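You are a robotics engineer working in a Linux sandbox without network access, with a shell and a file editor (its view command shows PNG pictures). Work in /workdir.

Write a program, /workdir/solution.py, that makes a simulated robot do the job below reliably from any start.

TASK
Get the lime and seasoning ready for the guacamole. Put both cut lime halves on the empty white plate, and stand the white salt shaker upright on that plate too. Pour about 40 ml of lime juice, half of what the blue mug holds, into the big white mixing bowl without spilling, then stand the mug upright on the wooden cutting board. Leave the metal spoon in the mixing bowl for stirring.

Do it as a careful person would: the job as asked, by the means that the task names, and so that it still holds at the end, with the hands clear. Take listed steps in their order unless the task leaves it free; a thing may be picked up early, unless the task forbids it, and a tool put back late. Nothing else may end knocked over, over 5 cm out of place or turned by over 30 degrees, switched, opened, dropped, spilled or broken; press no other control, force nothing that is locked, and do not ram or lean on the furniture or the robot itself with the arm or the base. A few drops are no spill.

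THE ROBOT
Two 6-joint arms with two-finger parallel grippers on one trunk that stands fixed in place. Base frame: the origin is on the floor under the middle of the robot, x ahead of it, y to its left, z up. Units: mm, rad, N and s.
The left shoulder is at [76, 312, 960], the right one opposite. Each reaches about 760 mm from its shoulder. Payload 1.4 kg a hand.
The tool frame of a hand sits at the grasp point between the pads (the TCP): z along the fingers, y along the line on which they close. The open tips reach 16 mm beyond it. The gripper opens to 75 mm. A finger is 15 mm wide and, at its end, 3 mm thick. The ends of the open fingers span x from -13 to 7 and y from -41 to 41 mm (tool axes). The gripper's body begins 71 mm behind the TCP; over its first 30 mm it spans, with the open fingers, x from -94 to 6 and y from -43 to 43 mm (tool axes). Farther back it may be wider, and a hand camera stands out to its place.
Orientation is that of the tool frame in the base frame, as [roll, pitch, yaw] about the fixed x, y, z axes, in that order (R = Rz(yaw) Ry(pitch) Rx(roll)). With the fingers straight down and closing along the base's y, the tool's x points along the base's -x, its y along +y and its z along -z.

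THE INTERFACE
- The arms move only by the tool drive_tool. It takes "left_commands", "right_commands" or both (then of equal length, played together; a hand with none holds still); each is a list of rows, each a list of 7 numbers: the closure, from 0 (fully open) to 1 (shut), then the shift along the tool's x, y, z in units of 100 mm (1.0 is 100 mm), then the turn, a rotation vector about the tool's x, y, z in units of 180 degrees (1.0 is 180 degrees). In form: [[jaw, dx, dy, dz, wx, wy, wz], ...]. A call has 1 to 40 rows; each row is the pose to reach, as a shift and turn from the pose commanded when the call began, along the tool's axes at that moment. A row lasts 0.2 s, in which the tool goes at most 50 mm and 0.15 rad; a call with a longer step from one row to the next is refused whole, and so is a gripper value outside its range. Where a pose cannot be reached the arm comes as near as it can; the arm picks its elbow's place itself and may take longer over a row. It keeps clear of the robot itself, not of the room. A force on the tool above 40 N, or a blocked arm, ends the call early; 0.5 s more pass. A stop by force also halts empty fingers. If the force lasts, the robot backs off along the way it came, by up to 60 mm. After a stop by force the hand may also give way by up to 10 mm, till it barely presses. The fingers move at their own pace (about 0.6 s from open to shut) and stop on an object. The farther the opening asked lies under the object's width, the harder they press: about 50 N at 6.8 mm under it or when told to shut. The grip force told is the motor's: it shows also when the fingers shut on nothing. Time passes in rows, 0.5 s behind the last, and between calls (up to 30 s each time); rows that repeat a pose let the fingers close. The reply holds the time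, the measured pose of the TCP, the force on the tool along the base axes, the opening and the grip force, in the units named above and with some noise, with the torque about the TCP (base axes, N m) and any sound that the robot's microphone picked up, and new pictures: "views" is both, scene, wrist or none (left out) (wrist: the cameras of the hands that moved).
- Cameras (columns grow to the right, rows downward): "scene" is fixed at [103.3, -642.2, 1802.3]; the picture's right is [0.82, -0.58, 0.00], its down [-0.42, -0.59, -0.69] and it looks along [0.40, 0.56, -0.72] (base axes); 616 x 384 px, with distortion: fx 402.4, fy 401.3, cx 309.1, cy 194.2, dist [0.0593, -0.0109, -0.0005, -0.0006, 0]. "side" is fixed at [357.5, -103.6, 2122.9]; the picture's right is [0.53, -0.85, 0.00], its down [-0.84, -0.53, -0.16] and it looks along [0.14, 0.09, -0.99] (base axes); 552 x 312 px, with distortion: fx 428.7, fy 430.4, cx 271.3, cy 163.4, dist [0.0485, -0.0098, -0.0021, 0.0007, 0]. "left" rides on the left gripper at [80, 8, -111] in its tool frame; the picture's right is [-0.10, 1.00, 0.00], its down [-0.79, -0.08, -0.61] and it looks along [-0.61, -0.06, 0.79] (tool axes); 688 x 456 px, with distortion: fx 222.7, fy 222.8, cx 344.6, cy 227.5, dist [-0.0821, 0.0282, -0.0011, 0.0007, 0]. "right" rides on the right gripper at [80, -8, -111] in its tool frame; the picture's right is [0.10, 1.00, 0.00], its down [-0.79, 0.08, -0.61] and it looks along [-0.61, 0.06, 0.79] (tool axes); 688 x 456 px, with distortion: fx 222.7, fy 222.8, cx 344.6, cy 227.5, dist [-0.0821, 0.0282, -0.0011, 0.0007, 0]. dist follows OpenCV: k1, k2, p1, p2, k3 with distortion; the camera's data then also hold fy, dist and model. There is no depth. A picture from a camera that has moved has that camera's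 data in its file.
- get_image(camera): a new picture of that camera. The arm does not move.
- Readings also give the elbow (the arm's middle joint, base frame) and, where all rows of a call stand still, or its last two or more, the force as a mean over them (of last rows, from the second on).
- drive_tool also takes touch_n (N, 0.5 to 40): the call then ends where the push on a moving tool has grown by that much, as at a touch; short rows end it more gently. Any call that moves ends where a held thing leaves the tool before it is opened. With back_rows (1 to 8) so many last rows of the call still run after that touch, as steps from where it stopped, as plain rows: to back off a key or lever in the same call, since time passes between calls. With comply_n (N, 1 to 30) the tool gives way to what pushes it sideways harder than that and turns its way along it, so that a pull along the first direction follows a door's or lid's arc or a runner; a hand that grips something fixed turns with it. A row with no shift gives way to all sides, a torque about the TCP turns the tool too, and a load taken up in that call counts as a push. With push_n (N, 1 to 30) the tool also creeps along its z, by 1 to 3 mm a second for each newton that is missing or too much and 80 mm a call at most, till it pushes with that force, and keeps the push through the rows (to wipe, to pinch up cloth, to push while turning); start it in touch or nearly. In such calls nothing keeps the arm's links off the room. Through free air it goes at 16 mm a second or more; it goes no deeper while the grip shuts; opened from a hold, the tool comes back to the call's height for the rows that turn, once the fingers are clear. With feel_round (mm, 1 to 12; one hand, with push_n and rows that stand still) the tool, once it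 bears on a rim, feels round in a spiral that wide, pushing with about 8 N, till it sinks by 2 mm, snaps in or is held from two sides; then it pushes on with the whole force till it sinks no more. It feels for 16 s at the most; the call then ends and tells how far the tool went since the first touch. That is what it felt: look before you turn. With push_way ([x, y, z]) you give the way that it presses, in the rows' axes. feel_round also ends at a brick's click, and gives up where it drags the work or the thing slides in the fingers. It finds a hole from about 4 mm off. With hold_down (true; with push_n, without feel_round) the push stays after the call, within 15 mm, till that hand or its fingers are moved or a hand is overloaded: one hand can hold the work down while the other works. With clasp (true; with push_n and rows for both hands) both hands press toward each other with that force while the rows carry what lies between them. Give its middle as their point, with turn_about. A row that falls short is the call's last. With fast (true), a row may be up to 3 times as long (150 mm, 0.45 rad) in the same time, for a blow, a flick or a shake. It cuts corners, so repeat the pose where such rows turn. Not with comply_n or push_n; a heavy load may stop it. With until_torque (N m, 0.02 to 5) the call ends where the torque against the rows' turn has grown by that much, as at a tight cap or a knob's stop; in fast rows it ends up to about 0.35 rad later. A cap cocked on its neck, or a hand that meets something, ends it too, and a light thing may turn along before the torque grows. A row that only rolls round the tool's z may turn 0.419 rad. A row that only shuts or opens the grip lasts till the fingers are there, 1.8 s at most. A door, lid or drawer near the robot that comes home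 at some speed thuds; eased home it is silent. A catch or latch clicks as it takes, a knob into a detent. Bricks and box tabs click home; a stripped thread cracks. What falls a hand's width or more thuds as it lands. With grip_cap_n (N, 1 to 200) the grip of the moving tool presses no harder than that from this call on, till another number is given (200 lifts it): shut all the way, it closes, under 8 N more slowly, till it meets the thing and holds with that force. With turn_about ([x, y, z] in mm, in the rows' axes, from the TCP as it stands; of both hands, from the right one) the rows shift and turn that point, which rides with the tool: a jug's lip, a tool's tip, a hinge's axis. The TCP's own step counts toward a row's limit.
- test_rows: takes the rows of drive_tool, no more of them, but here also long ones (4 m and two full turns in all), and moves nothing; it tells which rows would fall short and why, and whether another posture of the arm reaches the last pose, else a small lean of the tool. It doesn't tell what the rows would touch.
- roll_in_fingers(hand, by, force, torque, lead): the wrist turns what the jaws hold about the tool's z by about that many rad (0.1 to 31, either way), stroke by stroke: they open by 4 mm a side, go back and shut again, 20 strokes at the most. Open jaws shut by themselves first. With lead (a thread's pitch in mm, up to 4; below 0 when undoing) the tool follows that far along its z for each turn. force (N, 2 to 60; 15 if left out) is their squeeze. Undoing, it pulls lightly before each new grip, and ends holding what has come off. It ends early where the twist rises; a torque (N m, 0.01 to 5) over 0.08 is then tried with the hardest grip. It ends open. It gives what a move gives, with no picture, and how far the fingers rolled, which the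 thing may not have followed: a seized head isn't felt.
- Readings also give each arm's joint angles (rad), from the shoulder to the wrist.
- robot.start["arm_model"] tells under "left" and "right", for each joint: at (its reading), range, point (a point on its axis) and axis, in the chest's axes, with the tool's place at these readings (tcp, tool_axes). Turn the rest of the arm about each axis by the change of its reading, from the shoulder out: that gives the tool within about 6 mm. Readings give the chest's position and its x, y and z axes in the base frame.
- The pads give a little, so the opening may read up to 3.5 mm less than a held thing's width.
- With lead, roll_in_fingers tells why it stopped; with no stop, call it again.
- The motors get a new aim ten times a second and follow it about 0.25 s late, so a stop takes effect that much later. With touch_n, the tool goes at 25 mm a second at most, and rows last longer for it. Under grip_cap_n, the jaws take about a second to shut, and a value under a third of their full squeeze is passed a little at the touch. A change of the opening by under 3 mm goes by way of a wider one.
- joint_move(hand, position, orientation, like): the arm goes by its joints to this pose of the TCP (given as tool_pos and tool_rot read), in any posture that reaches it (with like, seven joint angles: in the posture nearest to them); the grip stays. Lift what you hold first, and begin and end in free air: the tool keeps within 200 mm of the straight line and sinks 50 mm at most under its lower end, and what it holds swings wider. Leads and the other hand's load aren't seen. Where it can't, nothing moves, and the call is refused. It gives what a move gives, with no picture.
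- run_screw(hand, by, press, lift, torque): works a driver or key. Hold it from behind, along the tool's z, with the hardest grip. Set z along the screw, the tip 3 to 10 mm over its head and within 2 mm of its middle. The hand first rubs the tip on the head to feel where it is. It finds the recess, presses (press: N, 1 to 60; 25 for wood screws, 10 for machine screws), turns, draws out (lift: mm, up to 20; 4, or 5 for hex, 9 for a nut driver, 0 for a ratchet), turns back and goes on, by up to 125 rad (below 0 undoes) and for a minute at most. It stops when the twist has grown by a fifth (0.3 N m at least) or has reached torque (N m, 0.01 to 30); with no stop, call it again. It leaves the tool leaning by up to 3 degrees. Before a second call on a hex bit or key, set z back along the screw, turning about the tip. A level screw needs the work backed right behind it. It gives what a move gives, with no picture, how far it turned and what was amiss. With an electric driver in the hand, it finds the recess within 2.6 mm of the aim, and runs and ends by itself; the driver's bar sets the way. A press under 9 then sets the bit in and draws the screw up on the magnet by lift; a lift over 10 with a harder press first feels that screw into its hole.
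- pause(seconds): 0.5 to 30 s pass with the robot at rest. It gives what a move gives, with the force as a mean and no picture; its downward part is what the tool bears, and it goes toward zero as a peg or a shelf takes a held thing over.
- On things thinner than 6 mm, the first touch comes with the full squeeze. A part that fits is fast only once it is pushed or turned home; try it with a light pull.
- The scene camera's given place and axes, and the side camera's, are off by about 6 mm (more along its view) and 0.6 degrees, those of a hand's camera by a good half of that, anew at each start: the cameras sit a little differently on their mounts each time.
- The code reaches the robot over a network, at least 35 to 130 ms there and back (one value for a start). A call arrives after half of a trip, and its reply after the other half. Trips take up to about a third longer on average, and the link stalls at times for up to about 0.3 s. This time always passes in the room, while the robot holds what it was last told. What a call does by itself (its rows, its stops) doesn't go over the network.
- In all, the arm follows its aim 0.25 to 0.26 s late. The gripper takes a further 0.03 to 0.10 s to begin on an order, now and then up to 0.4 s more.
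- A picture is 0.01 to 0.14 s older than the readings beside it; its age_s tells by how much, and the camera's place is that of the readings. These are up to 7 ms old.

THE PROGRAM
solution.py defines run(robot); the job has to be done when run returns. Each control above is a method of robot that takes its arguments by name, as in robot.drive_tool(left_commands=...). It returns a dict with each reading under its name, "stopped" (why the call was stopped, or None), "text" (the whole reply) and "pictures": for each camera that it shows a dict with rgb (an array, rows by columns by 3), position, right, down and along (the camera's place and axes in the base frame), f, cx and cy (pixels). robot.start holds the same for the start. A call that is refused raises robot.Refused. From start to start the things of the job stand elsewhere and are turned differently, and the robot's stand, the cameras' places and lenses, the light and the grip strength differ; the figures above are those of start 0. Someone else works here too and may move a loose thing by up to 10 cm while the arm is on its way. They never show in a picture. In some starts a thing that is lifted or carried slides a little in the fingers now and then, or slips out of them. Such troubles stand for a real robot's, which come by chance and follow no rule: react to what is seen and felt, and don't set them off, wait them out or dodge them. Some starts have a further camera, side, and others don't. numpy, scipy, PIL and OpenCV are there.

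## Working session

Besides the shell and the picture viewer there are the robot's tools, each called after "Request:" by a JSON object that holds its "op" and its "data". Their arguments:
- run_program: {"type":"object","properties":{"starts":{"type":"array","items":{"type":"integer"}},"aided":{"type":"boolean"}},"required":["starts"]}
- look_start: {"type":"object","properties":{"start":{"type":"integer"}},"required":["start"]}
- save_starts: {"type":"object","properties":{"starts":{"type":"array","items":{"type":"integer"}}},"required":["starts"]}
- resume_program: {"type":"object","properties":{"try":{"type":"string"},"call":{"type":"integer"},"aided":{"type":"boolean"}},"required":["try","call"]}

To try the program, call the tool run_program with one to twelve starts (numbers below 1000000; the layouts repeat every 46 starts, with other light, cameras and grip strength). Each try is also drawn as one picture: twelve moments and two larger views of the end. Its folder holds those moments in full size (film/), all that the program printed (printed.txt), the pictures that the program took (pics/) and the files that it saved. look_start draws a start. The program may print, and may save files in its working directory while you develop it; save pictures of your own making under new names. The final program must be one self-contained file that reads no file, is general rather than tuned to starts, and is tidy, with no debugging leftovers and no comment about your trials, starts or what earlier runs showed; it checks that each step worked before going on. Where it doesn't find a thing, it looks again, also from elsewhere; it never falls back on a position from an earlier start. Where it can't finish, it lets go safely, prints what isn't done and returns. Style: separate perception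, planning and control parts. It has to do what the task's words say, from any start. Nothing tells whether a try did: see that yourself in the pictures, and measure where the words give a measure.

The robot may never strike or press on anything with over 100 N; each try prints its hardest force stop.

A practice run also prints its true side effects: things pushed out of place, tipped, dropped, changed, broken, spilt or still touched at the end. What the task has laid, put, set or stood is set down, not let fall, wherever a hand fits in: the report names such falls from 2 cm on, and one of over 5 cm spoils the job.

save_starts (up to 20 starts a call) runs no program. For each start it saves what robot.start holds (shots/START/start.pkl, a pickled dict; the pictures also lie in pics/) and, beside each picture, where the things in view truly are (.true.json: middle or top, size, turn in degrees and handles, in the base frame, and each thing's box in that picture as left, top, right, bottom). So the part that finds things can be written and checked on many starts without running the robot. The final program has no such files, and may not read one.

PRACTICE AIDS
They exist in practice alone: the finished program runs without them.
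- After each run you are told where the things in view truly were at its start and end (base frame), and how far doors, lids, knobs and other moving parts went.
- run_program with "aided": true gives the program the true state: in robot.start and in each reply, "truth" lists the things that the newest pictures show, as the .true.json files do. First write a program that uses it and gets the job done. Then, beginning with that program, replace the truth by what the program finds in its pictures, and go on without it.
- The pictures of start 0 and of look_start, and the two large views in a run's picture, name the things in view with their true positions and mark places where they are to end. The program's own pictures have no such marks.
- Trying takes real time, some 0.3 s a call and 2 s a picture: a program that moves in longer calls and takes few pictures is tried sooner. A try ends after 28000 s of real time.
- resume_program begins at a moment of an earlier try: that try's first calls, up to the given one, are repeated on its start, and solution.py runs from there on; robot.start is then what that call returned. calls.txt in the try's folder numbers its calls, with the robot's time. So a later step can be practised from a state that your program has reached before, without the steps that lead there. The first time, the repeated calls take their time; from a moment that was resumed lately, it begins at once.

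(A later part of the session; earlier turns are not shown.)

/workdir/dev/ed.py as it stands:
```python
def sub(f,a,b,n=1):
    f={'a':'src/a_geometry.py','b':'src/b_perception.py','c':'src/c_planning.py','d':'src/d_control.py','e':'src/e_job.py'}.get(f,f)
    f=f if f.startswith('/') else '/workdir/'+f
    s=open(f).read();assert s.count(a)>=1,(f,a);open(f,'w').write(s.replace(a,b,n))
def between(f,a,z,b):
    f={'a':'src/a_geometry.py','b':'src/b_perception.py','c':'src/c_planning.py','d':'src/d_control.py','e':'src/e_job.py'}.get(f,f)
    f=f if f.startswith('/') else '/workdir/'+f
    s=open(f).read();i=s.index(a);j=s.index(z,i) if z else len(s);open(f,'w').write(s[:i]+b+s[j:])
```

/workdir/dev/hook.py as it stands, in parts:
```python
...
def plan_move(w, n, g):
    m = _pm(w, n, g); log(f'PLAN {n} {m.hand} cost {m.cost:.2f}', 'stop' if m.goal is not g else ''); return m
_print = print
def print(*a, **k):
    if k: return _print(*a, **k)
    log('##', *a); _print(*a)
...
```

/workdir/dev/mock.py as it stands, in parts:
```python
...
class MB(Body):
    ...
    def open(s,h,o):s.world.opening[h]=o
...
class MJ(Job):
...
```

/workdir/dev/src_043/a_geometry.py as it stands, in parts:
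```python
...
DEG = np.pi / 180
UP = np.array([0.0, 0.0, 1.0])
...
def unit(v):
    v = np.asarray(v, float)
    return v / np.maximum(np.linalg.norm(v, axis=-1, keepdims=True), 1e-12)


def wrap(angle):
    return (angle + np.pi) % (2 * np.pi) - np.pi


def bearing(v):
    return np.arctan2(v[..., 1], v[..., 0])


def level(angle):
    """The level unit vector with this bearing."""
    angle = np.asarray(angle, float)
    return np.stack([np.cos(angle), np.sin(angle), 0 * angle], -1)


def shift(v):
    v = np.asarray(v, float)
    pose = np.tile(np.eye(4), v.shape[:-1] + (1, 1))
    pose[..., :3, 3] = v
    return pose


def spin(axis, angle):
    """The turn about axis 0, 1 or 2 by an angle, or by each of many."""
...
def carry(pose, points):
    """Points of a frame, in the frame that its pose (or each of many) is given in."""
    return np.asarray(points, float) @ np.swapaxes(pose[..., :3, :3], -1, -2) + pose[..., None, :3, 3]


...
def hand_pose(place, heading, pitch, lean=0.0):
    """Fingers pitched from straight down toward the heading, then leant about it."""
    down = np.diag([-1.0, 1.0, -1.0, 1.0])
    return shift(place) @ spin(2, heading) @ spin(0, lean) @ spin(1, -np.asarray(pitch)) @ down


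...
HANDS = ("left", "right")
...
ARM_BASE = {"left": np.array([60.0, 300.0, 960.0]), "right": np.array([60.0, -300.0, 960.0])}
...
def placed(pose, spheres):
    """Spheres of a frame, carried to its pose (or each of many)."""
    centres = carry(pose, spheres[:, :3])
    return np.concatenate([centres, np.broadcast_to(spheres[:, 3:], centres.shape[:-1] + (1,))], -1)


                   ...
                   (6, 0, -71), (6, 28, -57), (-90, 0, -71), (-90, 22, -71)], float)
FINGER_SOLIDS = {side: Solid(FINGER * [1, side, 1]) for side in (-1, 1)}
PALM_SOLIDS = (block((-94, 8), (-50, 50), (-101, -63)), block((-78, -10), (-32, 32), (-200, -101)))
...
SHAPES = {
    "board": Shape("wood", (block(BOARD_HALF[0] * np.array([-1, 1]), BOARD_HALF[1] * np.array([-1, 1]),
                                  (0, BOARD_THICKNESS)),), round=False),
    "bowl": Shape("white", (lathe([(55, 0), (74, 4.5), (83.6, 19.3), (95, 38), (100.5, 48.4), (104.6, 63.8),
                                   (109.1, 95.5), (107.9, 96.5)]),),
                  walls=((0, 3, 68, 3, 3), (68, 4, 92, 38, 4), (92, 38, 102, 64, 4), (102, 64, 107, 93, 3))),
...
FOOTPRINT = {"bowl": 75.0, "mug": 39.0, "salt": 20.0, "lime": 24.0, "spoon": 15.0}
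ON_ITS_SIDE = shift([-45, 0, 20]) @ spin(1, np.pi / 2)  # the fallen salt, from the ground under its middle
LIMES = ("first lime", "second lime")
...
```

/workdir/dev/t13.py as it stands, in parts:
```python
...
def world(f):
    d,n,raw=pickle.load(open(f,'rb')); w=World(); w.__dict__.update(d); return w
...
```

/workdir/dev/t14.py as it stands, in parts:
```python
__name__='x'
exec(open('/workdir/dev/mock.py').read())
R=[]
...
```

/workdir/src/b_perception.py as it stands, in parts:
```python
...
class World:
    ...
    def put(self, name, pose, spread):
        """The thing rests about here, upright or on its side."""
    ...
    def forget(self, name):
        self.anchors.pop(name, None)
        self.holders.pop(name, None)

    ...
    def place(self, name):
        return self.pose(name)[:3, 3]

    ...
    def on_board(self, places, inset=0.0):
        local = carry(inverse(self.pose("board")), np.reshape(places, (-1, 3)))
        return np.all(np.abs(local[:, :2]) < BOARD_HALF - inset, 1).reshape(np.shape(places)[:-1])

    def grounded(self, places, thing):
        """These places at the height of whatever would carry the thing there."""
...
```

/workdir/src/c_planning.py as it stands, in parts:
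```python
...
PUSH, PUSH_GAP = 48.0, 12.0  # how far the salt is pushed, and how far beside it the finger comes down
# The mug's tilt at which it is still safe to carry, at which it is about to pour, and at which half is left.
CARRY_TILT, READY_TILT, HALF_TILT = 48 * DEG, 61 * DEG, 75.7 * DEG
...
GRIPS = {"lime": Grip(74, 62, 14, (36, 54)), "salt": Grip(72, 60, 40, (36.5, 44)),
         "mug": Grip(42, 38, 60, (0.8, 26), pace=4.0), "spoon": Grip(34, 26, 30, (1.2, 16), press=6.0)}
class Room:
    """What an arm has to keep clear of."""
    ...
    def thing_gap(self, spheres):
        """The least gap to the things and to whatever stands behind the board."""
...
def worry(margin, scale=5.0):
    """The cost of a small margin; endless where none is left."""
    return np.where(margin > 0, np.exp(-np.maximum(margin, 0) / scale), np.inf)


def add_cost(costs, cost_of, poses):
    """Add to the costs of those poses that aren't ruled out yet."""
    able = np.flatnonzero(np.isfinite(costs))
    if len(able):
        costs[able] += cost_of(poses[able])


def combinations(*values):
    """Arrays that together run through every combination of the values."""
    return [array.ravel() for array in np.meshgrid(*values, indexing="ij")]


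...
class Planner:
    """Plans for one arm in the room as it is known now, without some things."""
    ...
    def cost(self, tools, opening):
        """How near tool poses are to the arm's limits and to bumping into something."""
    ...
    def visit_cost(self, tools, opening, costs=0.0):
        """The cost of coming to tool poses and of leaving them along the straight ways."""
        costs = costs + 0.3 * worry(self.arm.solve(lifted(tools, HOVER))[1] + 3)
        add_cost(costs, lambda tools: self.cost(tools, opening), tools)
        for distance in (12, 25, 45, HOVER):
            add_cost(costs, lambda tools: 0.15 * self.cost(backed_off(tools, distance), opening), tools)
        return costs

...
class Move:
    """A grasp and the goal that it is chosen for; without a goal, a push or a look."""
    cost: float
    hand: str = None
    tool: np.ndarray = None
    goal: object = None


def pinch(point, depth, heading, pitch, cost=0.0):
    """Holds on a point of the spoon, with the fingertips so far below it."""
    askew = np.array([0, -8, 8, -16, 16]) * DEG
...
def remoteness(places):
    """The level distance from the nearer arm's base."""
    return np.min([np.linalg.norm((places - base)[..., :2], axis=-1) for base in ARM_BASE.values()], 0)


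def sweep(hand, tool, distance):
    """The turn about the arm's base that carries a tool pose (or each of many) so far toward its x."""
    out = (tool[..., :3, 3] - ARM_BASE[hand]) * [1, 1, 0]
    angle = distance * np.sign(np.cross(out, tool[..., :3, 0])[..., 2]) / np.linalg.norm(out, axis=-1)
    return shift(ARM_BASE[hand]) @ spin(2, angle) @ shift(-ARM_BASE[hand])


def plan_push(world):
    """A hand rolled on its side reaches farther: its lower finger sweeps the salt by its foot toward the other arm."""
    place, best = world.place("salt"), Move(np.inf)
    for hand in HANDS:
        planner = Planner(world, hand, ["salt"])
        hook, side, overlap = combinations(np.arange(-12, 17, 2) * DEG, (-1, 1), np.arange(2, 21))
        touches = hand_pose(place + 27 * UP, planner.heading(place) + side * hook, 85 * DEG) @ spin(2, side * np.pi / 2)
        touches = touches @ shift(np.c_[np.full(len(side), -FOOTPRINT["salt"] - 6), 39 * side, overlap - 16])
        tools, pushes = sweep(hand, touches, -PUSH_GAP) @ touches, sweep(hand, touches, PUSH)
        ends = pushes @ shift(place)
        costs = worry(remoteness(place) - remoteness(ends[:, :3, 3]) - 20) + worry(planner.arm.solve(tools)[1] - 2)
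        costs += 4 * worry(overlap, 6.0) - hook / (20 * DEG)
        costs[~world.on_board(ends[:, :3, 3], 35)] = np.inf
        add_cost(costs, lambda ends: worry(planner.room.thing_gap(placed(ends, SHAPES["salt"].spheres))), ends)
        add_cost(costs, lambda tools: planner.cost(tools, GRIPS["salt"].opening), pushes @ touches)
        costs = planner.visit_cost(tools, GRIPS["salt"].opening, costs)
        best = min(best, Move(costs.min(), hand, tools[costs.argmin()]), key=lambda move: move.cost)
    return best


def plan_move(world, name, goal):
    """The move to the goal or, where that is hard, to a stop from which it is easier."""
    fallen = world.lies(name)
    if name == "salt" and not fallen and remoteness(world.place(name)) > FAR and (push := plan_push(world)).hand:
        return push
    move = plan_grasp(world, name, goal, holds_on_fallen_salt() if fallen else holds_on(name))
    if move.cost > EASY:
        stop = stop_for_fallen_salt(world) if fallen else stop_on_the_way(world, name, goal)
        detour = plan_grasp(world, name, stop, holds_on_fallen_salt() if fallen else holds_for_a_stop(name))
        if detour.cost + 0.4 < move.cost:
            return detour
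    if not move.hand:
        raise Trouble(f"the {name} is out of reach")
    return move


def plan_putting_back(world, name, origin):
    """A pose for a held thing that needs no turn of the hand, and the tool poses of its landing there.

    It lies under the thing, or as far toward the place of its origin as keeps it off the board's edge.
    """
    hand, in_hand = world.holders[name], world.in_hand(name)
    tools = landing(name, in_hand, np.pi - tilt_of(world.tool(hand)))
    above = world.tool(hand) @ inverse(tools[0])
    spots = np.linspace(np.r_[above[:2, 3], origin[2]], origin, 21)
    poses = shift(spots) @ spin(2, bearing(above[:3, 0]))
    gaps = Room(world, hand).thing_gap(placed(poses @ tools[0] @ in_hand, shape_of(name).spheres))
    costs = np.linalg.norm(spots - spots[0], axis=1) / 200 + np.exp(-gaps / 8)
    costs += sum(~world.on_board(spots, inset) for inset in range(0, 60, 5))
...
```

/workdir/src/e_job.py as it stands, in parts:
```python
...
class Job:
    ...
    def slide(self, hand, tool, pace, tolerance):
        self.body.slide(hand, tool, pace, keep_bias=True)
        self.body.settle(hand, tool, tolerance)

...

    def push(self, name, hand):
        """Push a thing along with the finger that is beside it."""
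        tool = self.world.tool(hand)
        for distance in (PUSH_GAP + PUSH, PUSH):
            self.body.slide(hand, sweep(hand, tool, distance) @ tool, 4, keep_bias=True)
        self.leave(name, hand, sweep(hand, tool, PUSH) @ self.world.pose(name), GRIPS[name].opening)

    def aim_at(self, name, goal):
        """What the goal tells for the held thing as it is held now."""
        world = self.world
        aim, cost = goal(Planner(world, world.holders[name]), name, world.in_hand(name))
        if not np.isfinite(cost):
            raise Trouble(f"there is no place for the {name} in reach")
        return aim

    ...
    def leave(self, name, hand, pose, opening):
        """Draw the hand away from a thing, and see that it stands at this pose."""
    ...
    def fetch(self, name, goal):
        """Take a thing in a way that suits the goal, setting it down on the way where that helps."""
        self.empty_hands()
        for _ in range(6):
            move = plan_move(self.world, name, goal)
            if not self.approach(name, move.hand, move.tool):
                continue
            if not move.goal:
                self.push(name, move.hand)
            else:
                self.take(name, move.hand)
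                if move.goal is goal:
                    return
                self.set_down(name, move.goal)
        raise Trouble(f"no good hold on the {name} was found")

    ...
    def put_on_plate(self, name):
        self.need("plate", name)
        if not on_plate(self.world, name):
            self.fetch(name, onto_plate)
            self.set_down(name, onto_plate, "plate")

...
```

```bash
cd /workdir; cp -r src dev/src_047; cd dev && python - <<'E'
from ed import *
sub('c','''    goal: object = None

''','''    goal: object = None
    strokes: tuple = ()  # how a push carries the tool from its pose, one after the other
    effect: np.ndarray = None  # how that carries the thing

''')
sub('c','''        costs = planner.visit_cost(tools, GRIPS["salt"].opening, costs)
        best = min(best, Move(costs.min(), hand, tools[costs.argmin()]), key=lambda move: move.cost)
    return best


def plan_move''','''        costs = planner.visit_cost(tools, GRIPS["salt"].opening, costs)
        if costs[i := costs.argmin()] < best.cost:
            strokes = tuple(sweep(hand, tools[i], distance) for distance in (PUSH_GAP + PUSH, PUSH))
            best = Move(costs[i], hand, tools[i], strokes=strokes, effect=pushes[i])
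    return best


def plan_roll(world):
    """The lower finger of a hand on its side is laid over the fallen salt, and rolls it toward the robot."""
    pose, best = world.pose("salt"), Move(np.inf)
    middle, across = carry(pose, [SHAPES["salt"].centre])[0], np.cross(pose[:3, 2], UP)
    for hand in HANDS:
        planner, way = Planner(world, hand, ["salt"]), across * np.sign(across @ (ARM_BASE[hand] - middle))
        turn, side, slope, overlap = combinations(np.arange(-54, 55, 6) * DEG, (-1, 1), np.arange(0, 30, 3) * DEG,
                                                  np.arange(8, 33, 4))
        tops = middle + np.outer(FOOTPRINT["salt"] / np.cos(slope) + ROLL_GAP, UP)
        tools = hand_pose(tops, bearing(-way) + turn, np.pi / 2 - FINGER_TAPER - slope) @ spin(2, side * np.pi / 2)
        tools = tools @ shift(np.c_[0 * side, side * (39 + FINGER_TAPER * overlap), overlap - 16])
        rolled = overlap * np.cos(turn) + 8
        press, effects = shift(-(ROLL_GAP + ROLL_PRESS) * UP), shift(np.outer(rolled, way))
        pulls, ends = effects @ effects @ press, middle + np.outer(rolled, way)
        costs = 3 * worry(remoteness(middle) - remoteness(ends) - 4, 15.0) + turn**2
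        costs[world.on_board(ends, 10) != world.on_board(middle)] = np.inf
        add_cost(costs, lambda ends: worry(planner.room.thing_gap(placed(ends, SHAPES["salt"].spheres)) + 8),
                 effects @ pose)
        add_cost(costs, lambda tools: planner.cost(tools, GRIPS["salt"].opening), pulls @ tools)
        costs = planner.visit_cost(tools, GRIPS["salt"].opening, costs)
        if costs[i := costs.argmin()] < best.cost:
            best = Move(costs[i], hand, tools[i], strokes=(press, pulls[i]), effect=effects[i])
    return best


def plan_move''')
sub('c','''            return detour
    if not move.hand:
''','''            return detour
    if fallen and not move.hand:
        move = plan_roll(world)
    if not move.hand:
''')
sub('c','''# The mug's tilt at which''','''ROLL_GAP, ROLL_PRESS = 8.0, 6.0  # how far over the fallen salt the finger comes in, and how far it presses
# The mug's tilt at which''')
sub('a','''FINGER_SOLIDS = {''','''FINGER_TAPER = 10.7 * DEG  # the angle between a fingertip's pad and its back
FINGER_SOLIDS = {''')
between('e','''    def push(self''','''    def aim_at''','''    def push(self, name, move):
        """Push or roll a thing along with the finger that is next to it."""
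        tool = self.world.tool(move.hand)
        for stroke in move.strokes:
            self.body.slide(move.hand, stroke @ tool, 4, keep_bias=True)
        self.leave(name, move.hand, move.effect @ self.world.pose(name), GRIPS[name].opening)

''')
sub('e','self.push(name, move.hand)','self.push(name, move)')
sub('dev/hook.py',"""'stop' if m.goal is not g else ''""","""'push' if not m.goal else 'stop' if m.goal is not g else ''""")
E
cd ..; export OMP_NUM_THREADS=1 OPENBLAS_NUM_THREADS=1
cat > dev/t15.py <<'E'
__name__='x'
exec(open('/workdir/dev/mock.py').read())
def push(s,n,m): s.out.append(f'roll {m.cost:.1f} {np.linalg.norm(m.effect[:3,3]):.0f}'); Job.push(s,n,m)
MJ.push=push
for k in eval(sys.argv[1]):
    rng=np.random.default_rng(k)
    n=k%46; j=MJ(n); w=j.world; t0=time.process_time()
    for kk,o in zip(LIMES,([43,0,6],[-20,38,6])): w.put(kk,shift(w.place('plate')+o),1.)
    a=w.place('salt'); w.forget('salt'); h=min(HANDS,key=lambda h:np.linalg.norm(a-ARM_BASE[h])); a=a-15*unit((a-ARM_BASE[h])*[1,1,0])
    while True:
        yaw=rng.uniform(-np.pi,np.pi); c=a+62*level(yaw)+rng.normal()*12*level(yaw+np.pi/2)
        p=shift(w.grounded(c,'salt'))@spin(2,yaw)@ON_ITS_SIDE
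        if w.on_board(c) and Room(w,'left').thing_gap(placed(p,SHAPES['salt'].spheres))>0: break
    w.put('salt',p,1.)
    for _ in range(2):
        try: j.put_on_plate('salt'); break
        except Trouble as e:
            j.out.append('!!'+str(e)[:25])
            if 'no good' not in str(e): break
    print(k,f'r{remoteness(c):.0f} yaw{wrap(yaw-bearing(c-ARM_BASE[h]))/DEG:.0f} {time.process_time()-t0:.0f}s',' | '.join(o[:13] if o[0]=='s' else o for o in j.out),flush=True)
E
timeout 560 python dev/t15.py "range(46)"
```

```text
0 r734 yaw37 10s roll 3.8 14 | roll 4.5 13 | roll 5.8 13 | !!the salt is out of reach
1 r754 yaw-14 6s roll 5.0 17 | roll 5.0 20 | roll 5.1 22 | !!the salt is out of reach
2 r688 yaw-90 13s roll 0.5 40 | roll 0.5 40 | roll 0.5 40 | sal* 5.3 r p5 | sal 0.2 r p58
3 r637 yaw-153 4s sal* 1.0 r p5 | sal 0.2 r p58
4 r689 yaw-179 8s sal* 2.3 l p5 | sal* 0.3 l p4 | sal 0.2 r p58
5 r647 yaw97 8s roll 0.5 40 | roll 0.5 40 | sal* 3.0 r p5 | sal 0.2 r p58
6 r673 yaw3 11s sal* 7.0 r p5 | sal* 5.1 r p4 | sal* 2.1 l p5 | sal 0.2 r p58
7 r753 yaw31 3s !!the salt is out of reach
8 r723 yaw-65 4s roll 0.9 32 | !!the salt is out of reach
9 r602 yaw122 3s sal 2.1 r p53
10 r622 yaw151 3s sal 1.4 r p48
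11 r702 yaw-140 6s sal* 4.1 r p5 | sal* 1.0 r p4 | sal 0.2 r p58
12 r745 yaw53 21s roll 3.2 14 | roll 2.6 20 | roll 2.0 27 | sal* 11.2 r p | sal* 6.4 r p4 | sal* 4.6 r p4 | !!no good hold on the salt  | sal 0.2 r p50
13 r651 yaw121 6s roll 0.7 40 | sal* 2.0 r p5 | sal 0.2 r p58
14 r552 yaw110 3s sal 1.9 r p48
15 r676 yaw-34 7s roll 1.2 40 | sal* 3.4 l p4 | sal 0.9 r p42
16 r696 yaw19 11s sal* 7.3 r p5 | sal* 6.0 r p4 | sal* 3.5 l p5 | sal 0.4 r p65
17 r602 yaw109 9s roll 0.5 40 | sal 2.0 r p53
18 r639 yaw-17 12s sal* 3.9 l p4 | sal* 2.9 l p4 | sal* 2.3 r p5 | sal 0.8 l p25
19 r656 yaw-31 7s sal* 4.4 r p5 | sal* 3.8 l p5 | sal 0.6 r p40
20 r703 yaw-80 26s roll 0.5 40 | roll 0.5 40 | sal* 11.3 r p | sal* 7.3 r p4 | sal* 7.3 r p4 | sal* 7.3 r p4 | !!no good hold on the salt  | sal* 7.3 r p4 | sal* 7.3 r p4 | sal* 7.3 r p4 | sal* 7.3 r p4 | sal* 7.3 r p4 | sal* 7.3 r p4 | !!no good hold on the salt 
21 r650 yaw152 4s sal* 3.1 r p5 | sal 0.2 r p58
22 r574 yaw-124 5s sal 1.4 r p57
23 r548 yaw-159 1s sal 0.7 r p42
24 r730 yaw-75 18s roll 0.6 40 | roll 0.5 40 | roll 0.5 40 | sal* 7.0 r p5 | sal* 1.8 l p5 | sal 1.0 r p71
25 r648 yaw-127 6s sal* 2.8 r p5 | sal 0.2 r p58
26 r584 yaw3 15s sal* 4.0 l p4 | sal* 3.0 l p2 | sal 1.3 l p25
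27 r594 yaw-116 2s sal 1.3 r p53
28 r608 yaw-172 4s sal* 0.9 r p4 | sal 0.2 r p50
29 r574 yaw-174 4s sal* 0.8 r p4 | sal 0.2 r p50
30 r704 yaw-99 6s roll 0.5 40 | roll 0.5 40 | sal 6.3 r p57
31 r544 yaw139 5s sal* 0.9 r p4 | sal 0.2 r p58
32 r653 yaw55 6s sal* 8.7 r p5 | sal* 5.4 r p5 | sal* 4.7 l p5 | sal 1.1 r p40
33 r689 yaw134 7s roll 1.2 37 | roll 1.1 38 | sal* 1.4 r p5 | sal 0.2 r p58
34 r606 yaw163 4s sal* 1.0 r p4 | sal 0.2 r p58
35 r727 yaw-40 5s roll 1.4 37 | sal* 9.2 l p5 | sal 3.1 r p53
36 r664 yaw-98 10s roll 0.6 40 | roll 0.5 40 | sal* 3.2 l p5 | sal 0.2 l p58
37 r642 yaw-128 7s sal* 2.1 r p4 | sal* 1.0 r p4 | sal 0.2 r p58
38 r665 yaw142 6s roll 1.5 37 | sal* 2.0 r p4 | sal 0.2 r p58
39 r611 yaw-13 14s sal* 3.9 r p4 | sal* 2.6 l p5 | sal* 0.2 l p4 | sal 0.2 r p58
40 r518 yaw-174 6s sal* 1.6 l p4 | sal 0.5 r p71
41 r604 yaw146 0s sal 1.1 r p42
42 r620 yaw113 7s roll 1.0 35 | sal* 2.4 r p5 | sal 0.2 r p58
43 r692 yaw69 6s roll 5.6 13 | !!the salt is out of reach
44 r609 yaw-147 5s sal* 1.0 r p5 | sal 0.2 r p58
45 r737 yaw14 6s roll 5.6 17 | roll 6.0 20 | !!the salt is out of reach
```

```bash
cd /workdir; ls; ls dev | head -80; wc -l src/*.py solution.py; awk 'length>120' src/*.py | head; cat dev/build.sh; diff -r src dev/src_047 | head -200
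```

```text
__pycache__
dev
pics
runs
shots
solution.py
src
start0
base.py
build.sh
c1.py
cam.py
col.py
e1.py
e2.py
ed.py
f1.py
fr.py
fuzz.py
g1.py
g2.py
h1.py
hook.py
j1.py
j2.py
j3.py
k0.py
k1.py
l1.py
lack.sh
lib.py
m.png
m3.png
mask_left.npy
mask_right.npy
mh.py
mk1.py
mk2.py
mkx.py
mock.py
mock_a.txt
mock_b.txt
mont.py
mugstat.py
o1.py
ov.sh
p1.py
p2.py
q1.py
r1.py
r2.py
resume.py
s1.py
s2.py
s3.pkl
s3.py
s4.pkl
s4.py
s5.py
s6.py
sc_mug.py
sp1.py
src_041
src_043
src_047
summ.py
summ2.py
t0.py
t1.py
t10.py
t11.py
t12.py
t13.py
t14.py
t15.py
t2.py
t3.py
t4.py
t5.py
t6.py
t7.py
t8.py
t9.py
topple.py
u1.py
u1a.txt
u1b.txt
v.sh
   360 src/a_geometry.py
   622 src/b_perception.py
   604 src/c_planning.py
   173 src/d_control.py
   424 src/e_job.py
  2237 solution.py
  4420 total
#!/bin/bash
# build.sh [dev files appended]
cd /workdir; cat src/*.py "$@" > solution.py
diff -r src/a_geometry.py dev/src_047/a_geometry.py
277d276
< FINGER_TAPER = 10.7 * DEG  # the angle between a fingertip's pad and its back
diff -r src/c_planning.py dev/src_047/c_planning.py
21d20
< ROLL_GAP, ROLL_PRESS = 8.0, 6.0  # how far over the fallen salt the finger comes in, and how far it presses
383,384d381
<     strokes: tuple = ()  # how a push carries the tool from its pose, one after the other
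<     effect: np.ndarray = None  # how that carries the thing
521,548c518
<         if costs[i := costs.argmin()] < best.cost:
<             strokes = tuple(sweep(hand, tools[i], distance) for distance in (PUSH_GAP + PUSH, PUSH))
<             best = Move(costs[i], hand, tools[i], strokes=strokes, effect=pushes[i])
<     return best
< 
< 
< def plan_roll(world):
<     """The lower finger of a hand on its side is laid over the fallen salt, and rolls it toward the robot."""
<     pose, best = world.pose("salt"), Move(np.inf)
<     middle, across = carry(pose, [SHAPES["salt"].centre])[0], np.cross(pose[:3, 2], UP)
<     for hand in HANDS:
<         planner, way = Planner(world, hand, ["salt"]), across * np.sign(across @ (ARM_BASE[hand] - middle))
<         turn, side, slope, overlap = combinations(np.arange(-54, 55, 6) * DEG, (-1, 1), np.arange(0, 30, 3) * DEG,
<                                                   np.arange(8, 33, 4))
<         tops = middle + np.outer(FOOTPRINT["salt"] / np.cos(slope) + ROLL_GAP, UP)
<         tools = hand_pose(tops, bearing(-way) + turn, np.pi / 2 - FINGER_TAPER - slope) @ spin(2, side * np.pi / 2)
<         tools = tools @ shift(np.c_[0 * side, side * (39 + FINGER_TAPER * overlap), overlap - 16])
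<         rolled = overlap * np.cos(turn) + 8
<         press, effects = shift(-(ROLL_GAP + ROLL_PRESS) * UP), shift(np.outer(rolled, way))
<         pulls, ends = effects @ effects @ press, middle + np.outer(rolled, way)
<         costs = 3 * worry(remoteness(middle) - remoteness(ends) - 4, 15.0) + turn**2
<         costs[world.on_board(ends, 10) != world.on_board(middle)] = np.inf
<         add_cost(costs, lambda ends: worry(planner.room.thing_gap(placed(ends, SHAPES["salt"].spheres)) + 8),
<                  effects @ pose)
<         add_cost(costs, lambda tools: planner.cost(tools, GRIPS["salt"].opening), pulls @ tools)
<         costs = planner.visit_cost(tools, GRIPS["salt"].opening, costs)
<         if costs[i := costs.argmin()] < best.cost:
<             best = Move(costs[i], hand, tools[i], strokes=(press, pulls[i]), effect=effects[i])
---
>         best = min(best, Move(costs.min(), hand, tools[costs.argmin()]), key=lambda move: move.cost)
563,564d532
<     if fallen and not move.hand:
<         move = plan_roll(world)
diff -r src/e_job.py dev/src_047/e_job.py
165,170c165,170
<     def push(self, name, move):
<         """Push or roll a thing along with the finger that is next to it."""
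<         tool = self.world.tool(move.hand)
<         for stroke in move.strokes:
<             self.body.slide(move.hand, stroke @ tool, 4, keep_bias=True)
<         self.leave(name, move.hand, move.effect @ self.world.pose(name), GRIPS[name].opening)
---
>     def push(self, name, hand):
>         """Push a thing along with the finger that is beside it."""
>         tool = self.world.tool(hand)
>         for distance in (PUSH_GAP + PUSH, PUSH):
>             self.body.slide(hand, sweep(hand, tool, distance) @ tool, 4, keep_bias=True)
>         self.leave(name, hand, sweep(hand, tool, PUSH) @ self.world.pose(name), GRIPS[name].opening)
248c248
<                 self.push(name, move)
---
>                 self.push(name, move.hand)
```

```bash
cd /workdir; cat src/c_planning.py | sed -n 1,330p
```

```text
# ======================================================================================
# PLANNING: many candidate poses are rated by reach and clearance; ways go by joint angles
# ======================================================================================

ROOMY = 45.0  # a gap that is as good as any larger one
TRAVEL_GAP = 22.0
TRAIL = 18.0  # how far a travelling hand may hang below its way
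HOVER = 65.0  # how far before a grasp or a setting down the straight way begins
HEAVY = 2.0  # the weight from which a load's sag matters
MOST_DROOP = 13.5 * DEG  # how far the hand may hang below its aim
EASY = 1.2  # the cost of a plan that isn't worth bettering by a stop on the way
SECOND_STOP = 2.0  # the cost of needing a further stop
TURNS = np.arange(-180, 180, 7.5) * DEG
LEANS = np.array([0, -4, 4, -8, 8, -12, 12]) * DEG
PARKED = {hand: hand_pose((270, -380 * MIRROR[hand], 1150), 0.0, 35 * DEG) for hand in HANDS}
FLATTEST = 70 * DEG  # the hand's pitch up to which its camera stays above what the mug stands on
FAR = 745.0  # the distance from an arm's base beyond which only the fingertips get hold of the salt
PUSH, PUSH_GAP = 48.0, 12.0  # how far the salt is pushed, and how far beside it the finger comes down
ROLL_GAP, ROLL_PRESS = 8.0, 6.0  # how far over the fallen salt the finger comes in, and how far it presses
# The mug's tilt at which it is still safe to carry, at which it is about to pour, and at which half is left.
CARRY_TILT, READY_TILT, HALF_TILT = 48 * DEG, 61 * DEG, 75.7 * DEG
SPOON_NECK = np.array([-58.0, 0.0, 14.0])


@dataclass
class Grip:
    opening: float  # on the way to the thing
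    release: float  # on the way from it
    force: float
    widths: tuple  # the openings that a good hold may read
    press: float = 0.0  # how far the fingertips go on down before they shut
    pace: float = 14.0  # the mm a row at which the thing is lifted


GRIPS = {"lime": Grip(74, 62, 14, (36, 54)), "salt": Grip(72, 60, 40, (36.5, 44)),
         "mug": Grip(42, 38, 60, (0.8, 26), pace=4.0), "spoon": Grip(34, 26, 30, (1.2, 16), press=6.0)}


class Room:
    """What an arm has to keep clear of."""

    def __init__(self, world, hand, without=()):
        names = [name for name in world.anchors if name not in without and world.holders[name] != hand]
        self.to_board = inverse(world.pose("board"))
        self.walls = [(inverse(world.pose(name)), shape_of(name).walls) for name in names if shape_of(name).walls]
        self.balls = [placed(world.pose(name), shape_of(name).knobs) for name in names
                      if shape_of(name).knobs is not None] + world.leaning_spoon

    def ground_gap(self, spheres):
        """The least gap to counter and board."""
        beyond = np.abs(carry(self.to_board, spheres[..., :3]) - UP * BOARD_THICKNESS / 2)
        beyond -= np.r_[BOARD_HALF, BOARD_THICKNESS / 2]
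        board = np.linalg.norm(np.maximum(beyond, 0), axis=-1) + np.minimum(beyond.max(-1), 0)
        return (np.minimum(board, spheres[..., 2] - COUNTER_TOP) - spheres[..., 3]).min(-1)

    def thing_gap(self, spheres):
        """The least gap to the things and to whatever stands behind the board."""
        centres, radii = spheres[..., :3].reshape(-1, 3), spheres[..., 3].ravel()
        gap = np.minimum(ROOMY + radii, BOARD_HALF[0] + 25 - carry(self.to_board, centres)[:, 0])
        for to_thing, walls in self.walls:
            local = carry(to_thing, centres)
            near = np.flatnonzero(np.linalg.norm(local, axis=1) < 150 + ROOMY + radii)
            section = np.c_[np.hypot(local[near, 0], local[near, 1]), local[near, 2]]
            for r0, z0, r1, z1, thickness in walls:
                start, run = np.array([r0, z0]), np.array([r1 - r0, z1 - z0])
                nearest = start + np.clip((section - start) @ run / (run @ run), 0, 1)[:, None] * run
                gap[near] = np.minimum(gap[near], np.linalg.norm(section - nearest, axis=1) - thickness)
        for balls in self.balls:
            low, high = (balls[:, :3] - balls[:, 3:]).min(0), (balls[:, :3] + balls[:, 3:]).max(0)
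            near = np.flatnonzero(np.linalg.norm(centres - np.clip(centres, low, high), axis=1) < ROOMY + radii)
            gap[near] = np.minimum(gap[near], (cdist(centres[near], balls[:, :3]) - balls[:, 3]).min(1))
        return (gap - radii).reshape(spheres.shape[:-1]).min(-1)

    def gap(self, spheres):
        return np.minimum(self.ground_gap(spheres), self.thing_gap(spheres))


def worry(margin, scale=5.0):
    """The cost of a small margin; endless where none is left."""
    return np.where(margin > 0, np.exp(-np.maximum(margin, 0) / scale), np.inf)


def add_cost(costs, cost_of, poses):
    """Add to the costs of those poses that aren't ruled out yet."""
    able = np.flatnonzero(np.isfinite(costs))
    if len(able):
        costs[able] += cost_of(poses[able])


def combinations(*values):
    """Arrays that together run through every combination of the values."""
    return [array.ravel() for array in np.meshgrid(*values, indexing="ij")]


def backed_off(tool, distance):
    """Tool poses drawn back along the fingers and upward: the way of open fingers."""
    return shift(distance * unit(0.6 * UP - tool[..., :3, 2])) @ tool


def lifted(tool, distance):
    """Tool poses raised and drawn back a little: the way of a load."""
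    return shift(distance * unit(3 * UP - tool[..., :3, 2])) @ tool


def landing(name, in_hand, pitch=FLATTEST):
    """Tool poses in a thing's frame, from where it first touches to where it stands.

    A mug that has swung so far in the fingers that the hand would need more than this pitch
    touches with its foot's edge, and is rocked upright about that.
    """
    tool = inverse(in_hand)
    excess = np.pi - tilt_of(tool) - pitch
    if name != "mug" or excess < 2 * DEG:
        return tool[None]
    edge = spin(2, bearing(tool[:3, 2])) @ shift([MUG_FOOT, 0, 0])
    tools = edge @ spin(1, np.linspace(excess, 0, 20)) @ inverse(edge) @ tool
    pads = carry(tools, [PAD])[:, 0]
    return shift(pads - pads[0]) @ tools[0]


def straight_way(arm, start, goal):
    """Joint angles along the straight way between two tool poses."""
    twist = twist_between(start, goal)
    count = 1 + int(max(np.linalg.norm(twist[:3]) / 4, np.linalg.norm(twist[3:]) / DEG))
    return arm.solve(np.array([nudged(start, twist * k) for k in np.linspace(0, 1, count + 1)]))[0]


class Planner:
    """Plans for one arm in the room as it is known now, without some things."""

    def __init__(self, world, hand, without=()):
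        self.world, self.hand, self.arm = world, hand, world.arm(hand)
        self.room = Room(world, hand, without)
        self.load = world.load_of(hand) if world.load_of(hand) not in without else None

    def heading(self, place):
        return bearing(place - ARM_BASE[self.hand])

    def cost(self, tools, opening):
        """How near tool poses are to the arm's limits and to bumping into something."""
        def bumping(angles):
            body, fingers = arm_spheres(self.hand, self.arm.frames(angles), opening)
            sunk = np.maximum(-1 - self.room.ground_gap(fingers), 0)
            costs = 2 * worry(self.room.gap(body)) + worry(self.room.thing_gap(fingers), 4.0)
            return costs + np.where(sunk < 10, sunk / 2, np.inf)

        angles, slack = self.arm.solve(tools)
        costs = worry(slack - 0.5) + 0.1 * (angles[:, 4] - np.pi / 2) ** 2 + 0.03 * angles[:, 5] ** 2
        add_cost(costs, bumping, angles)
        return costs

    def visit_cost(self, tools, opening, costs=0.0):
        """The cost of coming to tool poses and of leaving them along the straight ways."""
        costs = costs + 0.3 * worry(self.arm.solve(lifted(tools, HOVER))[1] + 3)
        add_cost(costs, lambda tools: self.cost(tools, opening), tools)
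        for distance in (12, 25, 45, HOVER):
            add_cost(costs, lambda tools: 0.15 * self.cost(backed_off(tools, distance), opening), tools)
        return costs

    def strain(self, tools, name, in_hand):
        """The cost of holding a heavy thing: the hand hangs below its aim, and a stretched arm misjudges the force."""
        if shape_of(name).weight < HEAVY:
            return np.zeros(len(tools))
        angles, slack = self.arm.solve(tools)
        give = arm_give(self.hand, angles, carry(in_hand, [shape_of(name).centre])[0])
        aims = self.arm.read_pose(angles + 0.9 * shape_of(name).weight * give)
        droop = np.arccos(np.clip((np.sum(aims[:, :3, :3] * tools[:, :3, :3], (1, 2)) - 1) / 2, -1, 1))
        return np.exp(np.minimum(droop - MOST_DROOP, 5 * DEG) / (1.2 * DEG)) + 3 * worry(slack, 2.5)

    def setting(self, name, in_hand, poses, costs):
        """The best of these poses for setting down a thing so held, and its cost.

        A round load that has turned in the fingers may have to lean a little; it rights itself when they open.
        """
        for lean in LEANS if self.load == name and shape_of(name).round else LEANS[:1]:
            hold = nudged(in_hand, [0, 0, 0, 0, lean, 0])
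            pose, cost = self.level_setting(name, hold, poses, costs)
            if np.isfinite(cost):
                break
        return shift(FOOTPRINT[kind_of(name)] * abs(lean) * UP) @ pose @ inverse(hold) @ in_hand, cost

    def level_setting(self, name, in_hand, poses, costs):
        def load_cost(tools):
            spheres = [placed(lifted(tools, height) @ in_hand, shape_of(name).spheres) for height in (0, 15, 30)]
            return worry(self.room.thing_gap(np.concatenate(spheres, 1)) + 2, 8.0)

        in_hand = inverse(landing(name, in_hand)[-1])
        tools = poses @ inverse(in_hand)
        costs = self.visit_cost(tools, GRIPS[kind_of(name)].release, costs)
        add_cost(costs, load_cost, tools)
        add_cost(costs, lambda tools: self.strain(tools, name, in_hand), tools)
        return poses[costs.argmin()], costs.min()

    def raised(self, angles, height):
        """A posture with the tool so much higher, drawn toward the robot as far as that needs."""
        tool = self.arm.frames(angles)[3]
        inward = -level(self.heading(tool[:3, 3]))
        across = np.cross(inward, UP)
        options = [nudged(tool, np.r_[height * UP + back * inward, -across * rise * DEG])
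                   for back, rise in itertools.product((0, 20, 45, 80, 130), (0, 10, 20))]
        found, slack = self.arm.solve(np.array(options))
        return found[np.argmax(np.minimum(slack, 3))]

    def detours(self, start, goal):
        heights = (0, 30, 60, 100, 150, 200)
        outs, ins = ([end] + [self.raised(end, height) for height in heights[1:]] for end in (start, goal))
        for i, j in sorted(itertools.product(range(len(heights)), repeat=2), key=lambda ij: sum(ij) + max(ij)):
            yield [start, outs[i], ins[j], goal]
        parked = self.arm.solve(PARKED[self.hand])[0]
        for i, j in itertools.product((1, 3, 5), repeat=2):
            yield [start, outs[i], np.r_[outs[i][0], parked[1:]], np.r_[ins[j][0], parked[1:]], ins[j], goal]

    def route(self, goal):
        """Legs of joint angles from where the arm is to a tool pose, clear of everything and no higher than needed."""
        start, (goal, slack) = self.world.angles(self.hand), self.arm.solve(goal)
        if slack < -6:
            raise Trouble("the place is out of reach")
        room, best, best_lack = copy.copy(self.room), None, np.inf
        room.balls = room.balls + [self.world.spheres(other) + [0, 0, 0, 15] for other in HANDS if other != self.hand]
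        for stops in self.detours(start, goal):
            legs = [np.linspace(a, b, 2 + int(np.abs(b - a).max() / 0.02)) for a, b in zip(stops, stops[1:])
                    if a is not b]
            frames = self.arm.frames(np.vstack(legs))
            parts = list(arm_spheres(self.hand, frames, self.world.opening[self.hand]))
            if self.load:
                poses = frames[3] @ self.world.in_hand(self.load)
                parts.append(placed(poses, shape_of(self.load).spheres))
                if self.load == "mug" and tilt_of(poses).max() > max(21 * DEG, *tilt_of(poses[[0, -1]])) + 4 * DEG:
                    continue
            way = np.r_[0, np.cumsum(np.linalg.norm(np.diff(frames[3][:, :3, 3], axis=0), axis=1))]
            gaps = np.array([room.gap(spheres - [0, 0, TRAIL, 0]) for spheres in parts])
            wanted = np.minimum(np.minimum(gaps[:, :1] + 0.2 * way, gaps[:, -1:] + 0.2 * (way[-1] - way)), TRAVEL_GAP)
            lack = (wanted - gaps).max()
            if lack < best_lack:
                best, best_lack = legs, lack
            if lack < 2:
                break
        if best_lack > 0.7 * TRAVEL_GAP:
            raise Trouble("there is no free way")
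        return best


# ---- goals: goal(planner, name, in_hand) tells the best pose for a thing so held, and its cost


def on_plate(world, name):
    if name not in world.anchors or "plate" not in world.anchors or world.holders[name] or world.lies(name):
        return False
    return np.linalg.norm((world.place(name) - world.place("plate"))[:2]) < (42 if name == "salt" else 68)


def all_turns(places, costs):
    """Upright poses at these places, turned every way, with the places' costs."""
    return (shift(places)[:, None] @ spin(2, TURNS)).reshape(-1, 4, 4), np.repeat(costs, len(TURNS))


def onto_plate(planner, name, in_hand):
    """The lime halves go to the edge of the plate's floor and leave room for the salt."""
    world = planner.world
    middle = world.place("plate") + PLATE_FLOOR * UP
    inner = middle + np.vstack([[0, 0, 0], ring(15, 0, 0, 8)[:, :3], ring(28, 0, 0, 16)[:, :3]])
    if name == "salt":
        return planner.setting(name, in_hand, *all_turns(inner, np.zeros(len(inner))))
    outer = middle + np.vstack([ring(43, 0, 0, 20), ring(33, 0, 0, 16)])[:, :3]
    room = cdist(outer, inner)
    for other in LIMES:
        if other != name and on_plate(world, other):
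            room = np.minimum(room, cdist([world.place(other)], inner))
    costs = 1.5 * worry(room.max(1) - FOOTPRINT["lime"] - FOOTPRINT["salt"], 9.0) - (outer - middle)[:, 0] / 1000
    return planner.setting(name, in_hand, *all_turns(outer, costs + 0.05))


def board_spots(world, name, step):
    """Places on the board that are well away from its edges and from the other things."""
    size, spots = FOOTPRINT[kind_of(name)], grid(world.place("board"), BOARD_HALF, step) + BOARD_TOP * UP
    spots = spots[world.on_board(spots, size + 20)]
    for other in world.anchors:
        if other not in (name, "board", "plate"):
            outline = carry(world.pose(other), np.vstack([solid.corners for solid in shape_of(other).solids]))
            spots = spots[cdist(spots[:, :2], outline[:, :2]).min(1) > size + 15]
            spots = spots[np.linalg.norm((spots - world.place(other))[:, :2], axis=1) > FOOTPRINT[kind_of(other)]]
    return spots


def overhangs(world, name, poses):
    """The cost of a spoon's handle that reaches over the board's edge at these poses."""
    ends = carry(poses, [[SPOON_END if name == "spoon" else 0, 0, 0]])[:, 0]
    return np.where(world.on_board(ends, 10), 0.0, np.inf)


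def onto_board(planner, name, in_hand):
    """Somewhere in easy reach on the board, clear of the ways that the spoon has to take."""
    world = planner.world
    spots = board_spots(world, name, 30)
    costs = np.linalg.norm((spots - ARM_BASE[planner.hand])[:, :2], axis=1) / 1000
    if name != "spoon" and "spoon" in world.anchors:
        base = min(ARM_BASE.values(), key=lambda base: np.linalg.norm(base - world.place("spoon")))
        ways = np.vstack([np.linspace(base, world.place(end), 30) for end in ("spoon", "bowl")])
        costs += 1.5 * np.exp(-(cdist(spots[:, :2], ways[:, :2]).min(1) / 110) ** 2)
    pose, cost = None, np.inf
    for some in np.array_split(np.argsort(costs), 1 + len(spots) // 35):
        if len(some) and np.isinf(cost):
            poses, extra = all_turns(spots[some], costs[some])
            pose, cost = planner.setting(name, in_hand, poses, extra + overhangs(world, name, poses))
    return pose, cost


def out_of_hand(planner, name, in_hand):
    """Onto the board or, failing that, back to where the hand took the thing."""
    pose, cost = onto_board(planner, name, in_hand)
    return (pose, cost) if np.isfinite(cost) else (planner.world.taken_at[name] @ in_hand, SECOND_STOP)


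def into_bowl(planner, name, in_hand):
    """The hand rolls over, so that the spoon's head comes to the bowl's floor with its handle over the rim."""
    floor = planner.world.place("bowl") + BOWL_FLOOR * UP
    heading, pitch, roll = combinations(planner.heading(floor) + np.arange(-45, 46, 7.5) * DEG,
                                        np.arange(30, 94, 4) * DEG, np.arange(-135, 136, 4.5) * DEG)
    poses = hand_pose([0, 0, 0], heading, pitch) @ spin(2, roll) @ in_hand
    askew = np.arcsin(-poses[:, 2, 0]) - 46 * DEG
    index, along = combinations(np.flatnonzero(np.abs(askew) < 14 * DEG), (-40, -25, -10, 5))
    poses = poses[index]
    poses[:, :3, 3] = floor + along[:, None] * level(bearing(poses[:, :3, 0]))
    head = placed(poses, SPOON_SPHERES[SPOON_SPHERES[:, 0] > -20])
    poses[:, 2, 3] += floor[2] - (head[..., 2] - head[..., 3]).min(1)
    tools = poses @ inverse(in_hand)

    def leaning(poses):
```

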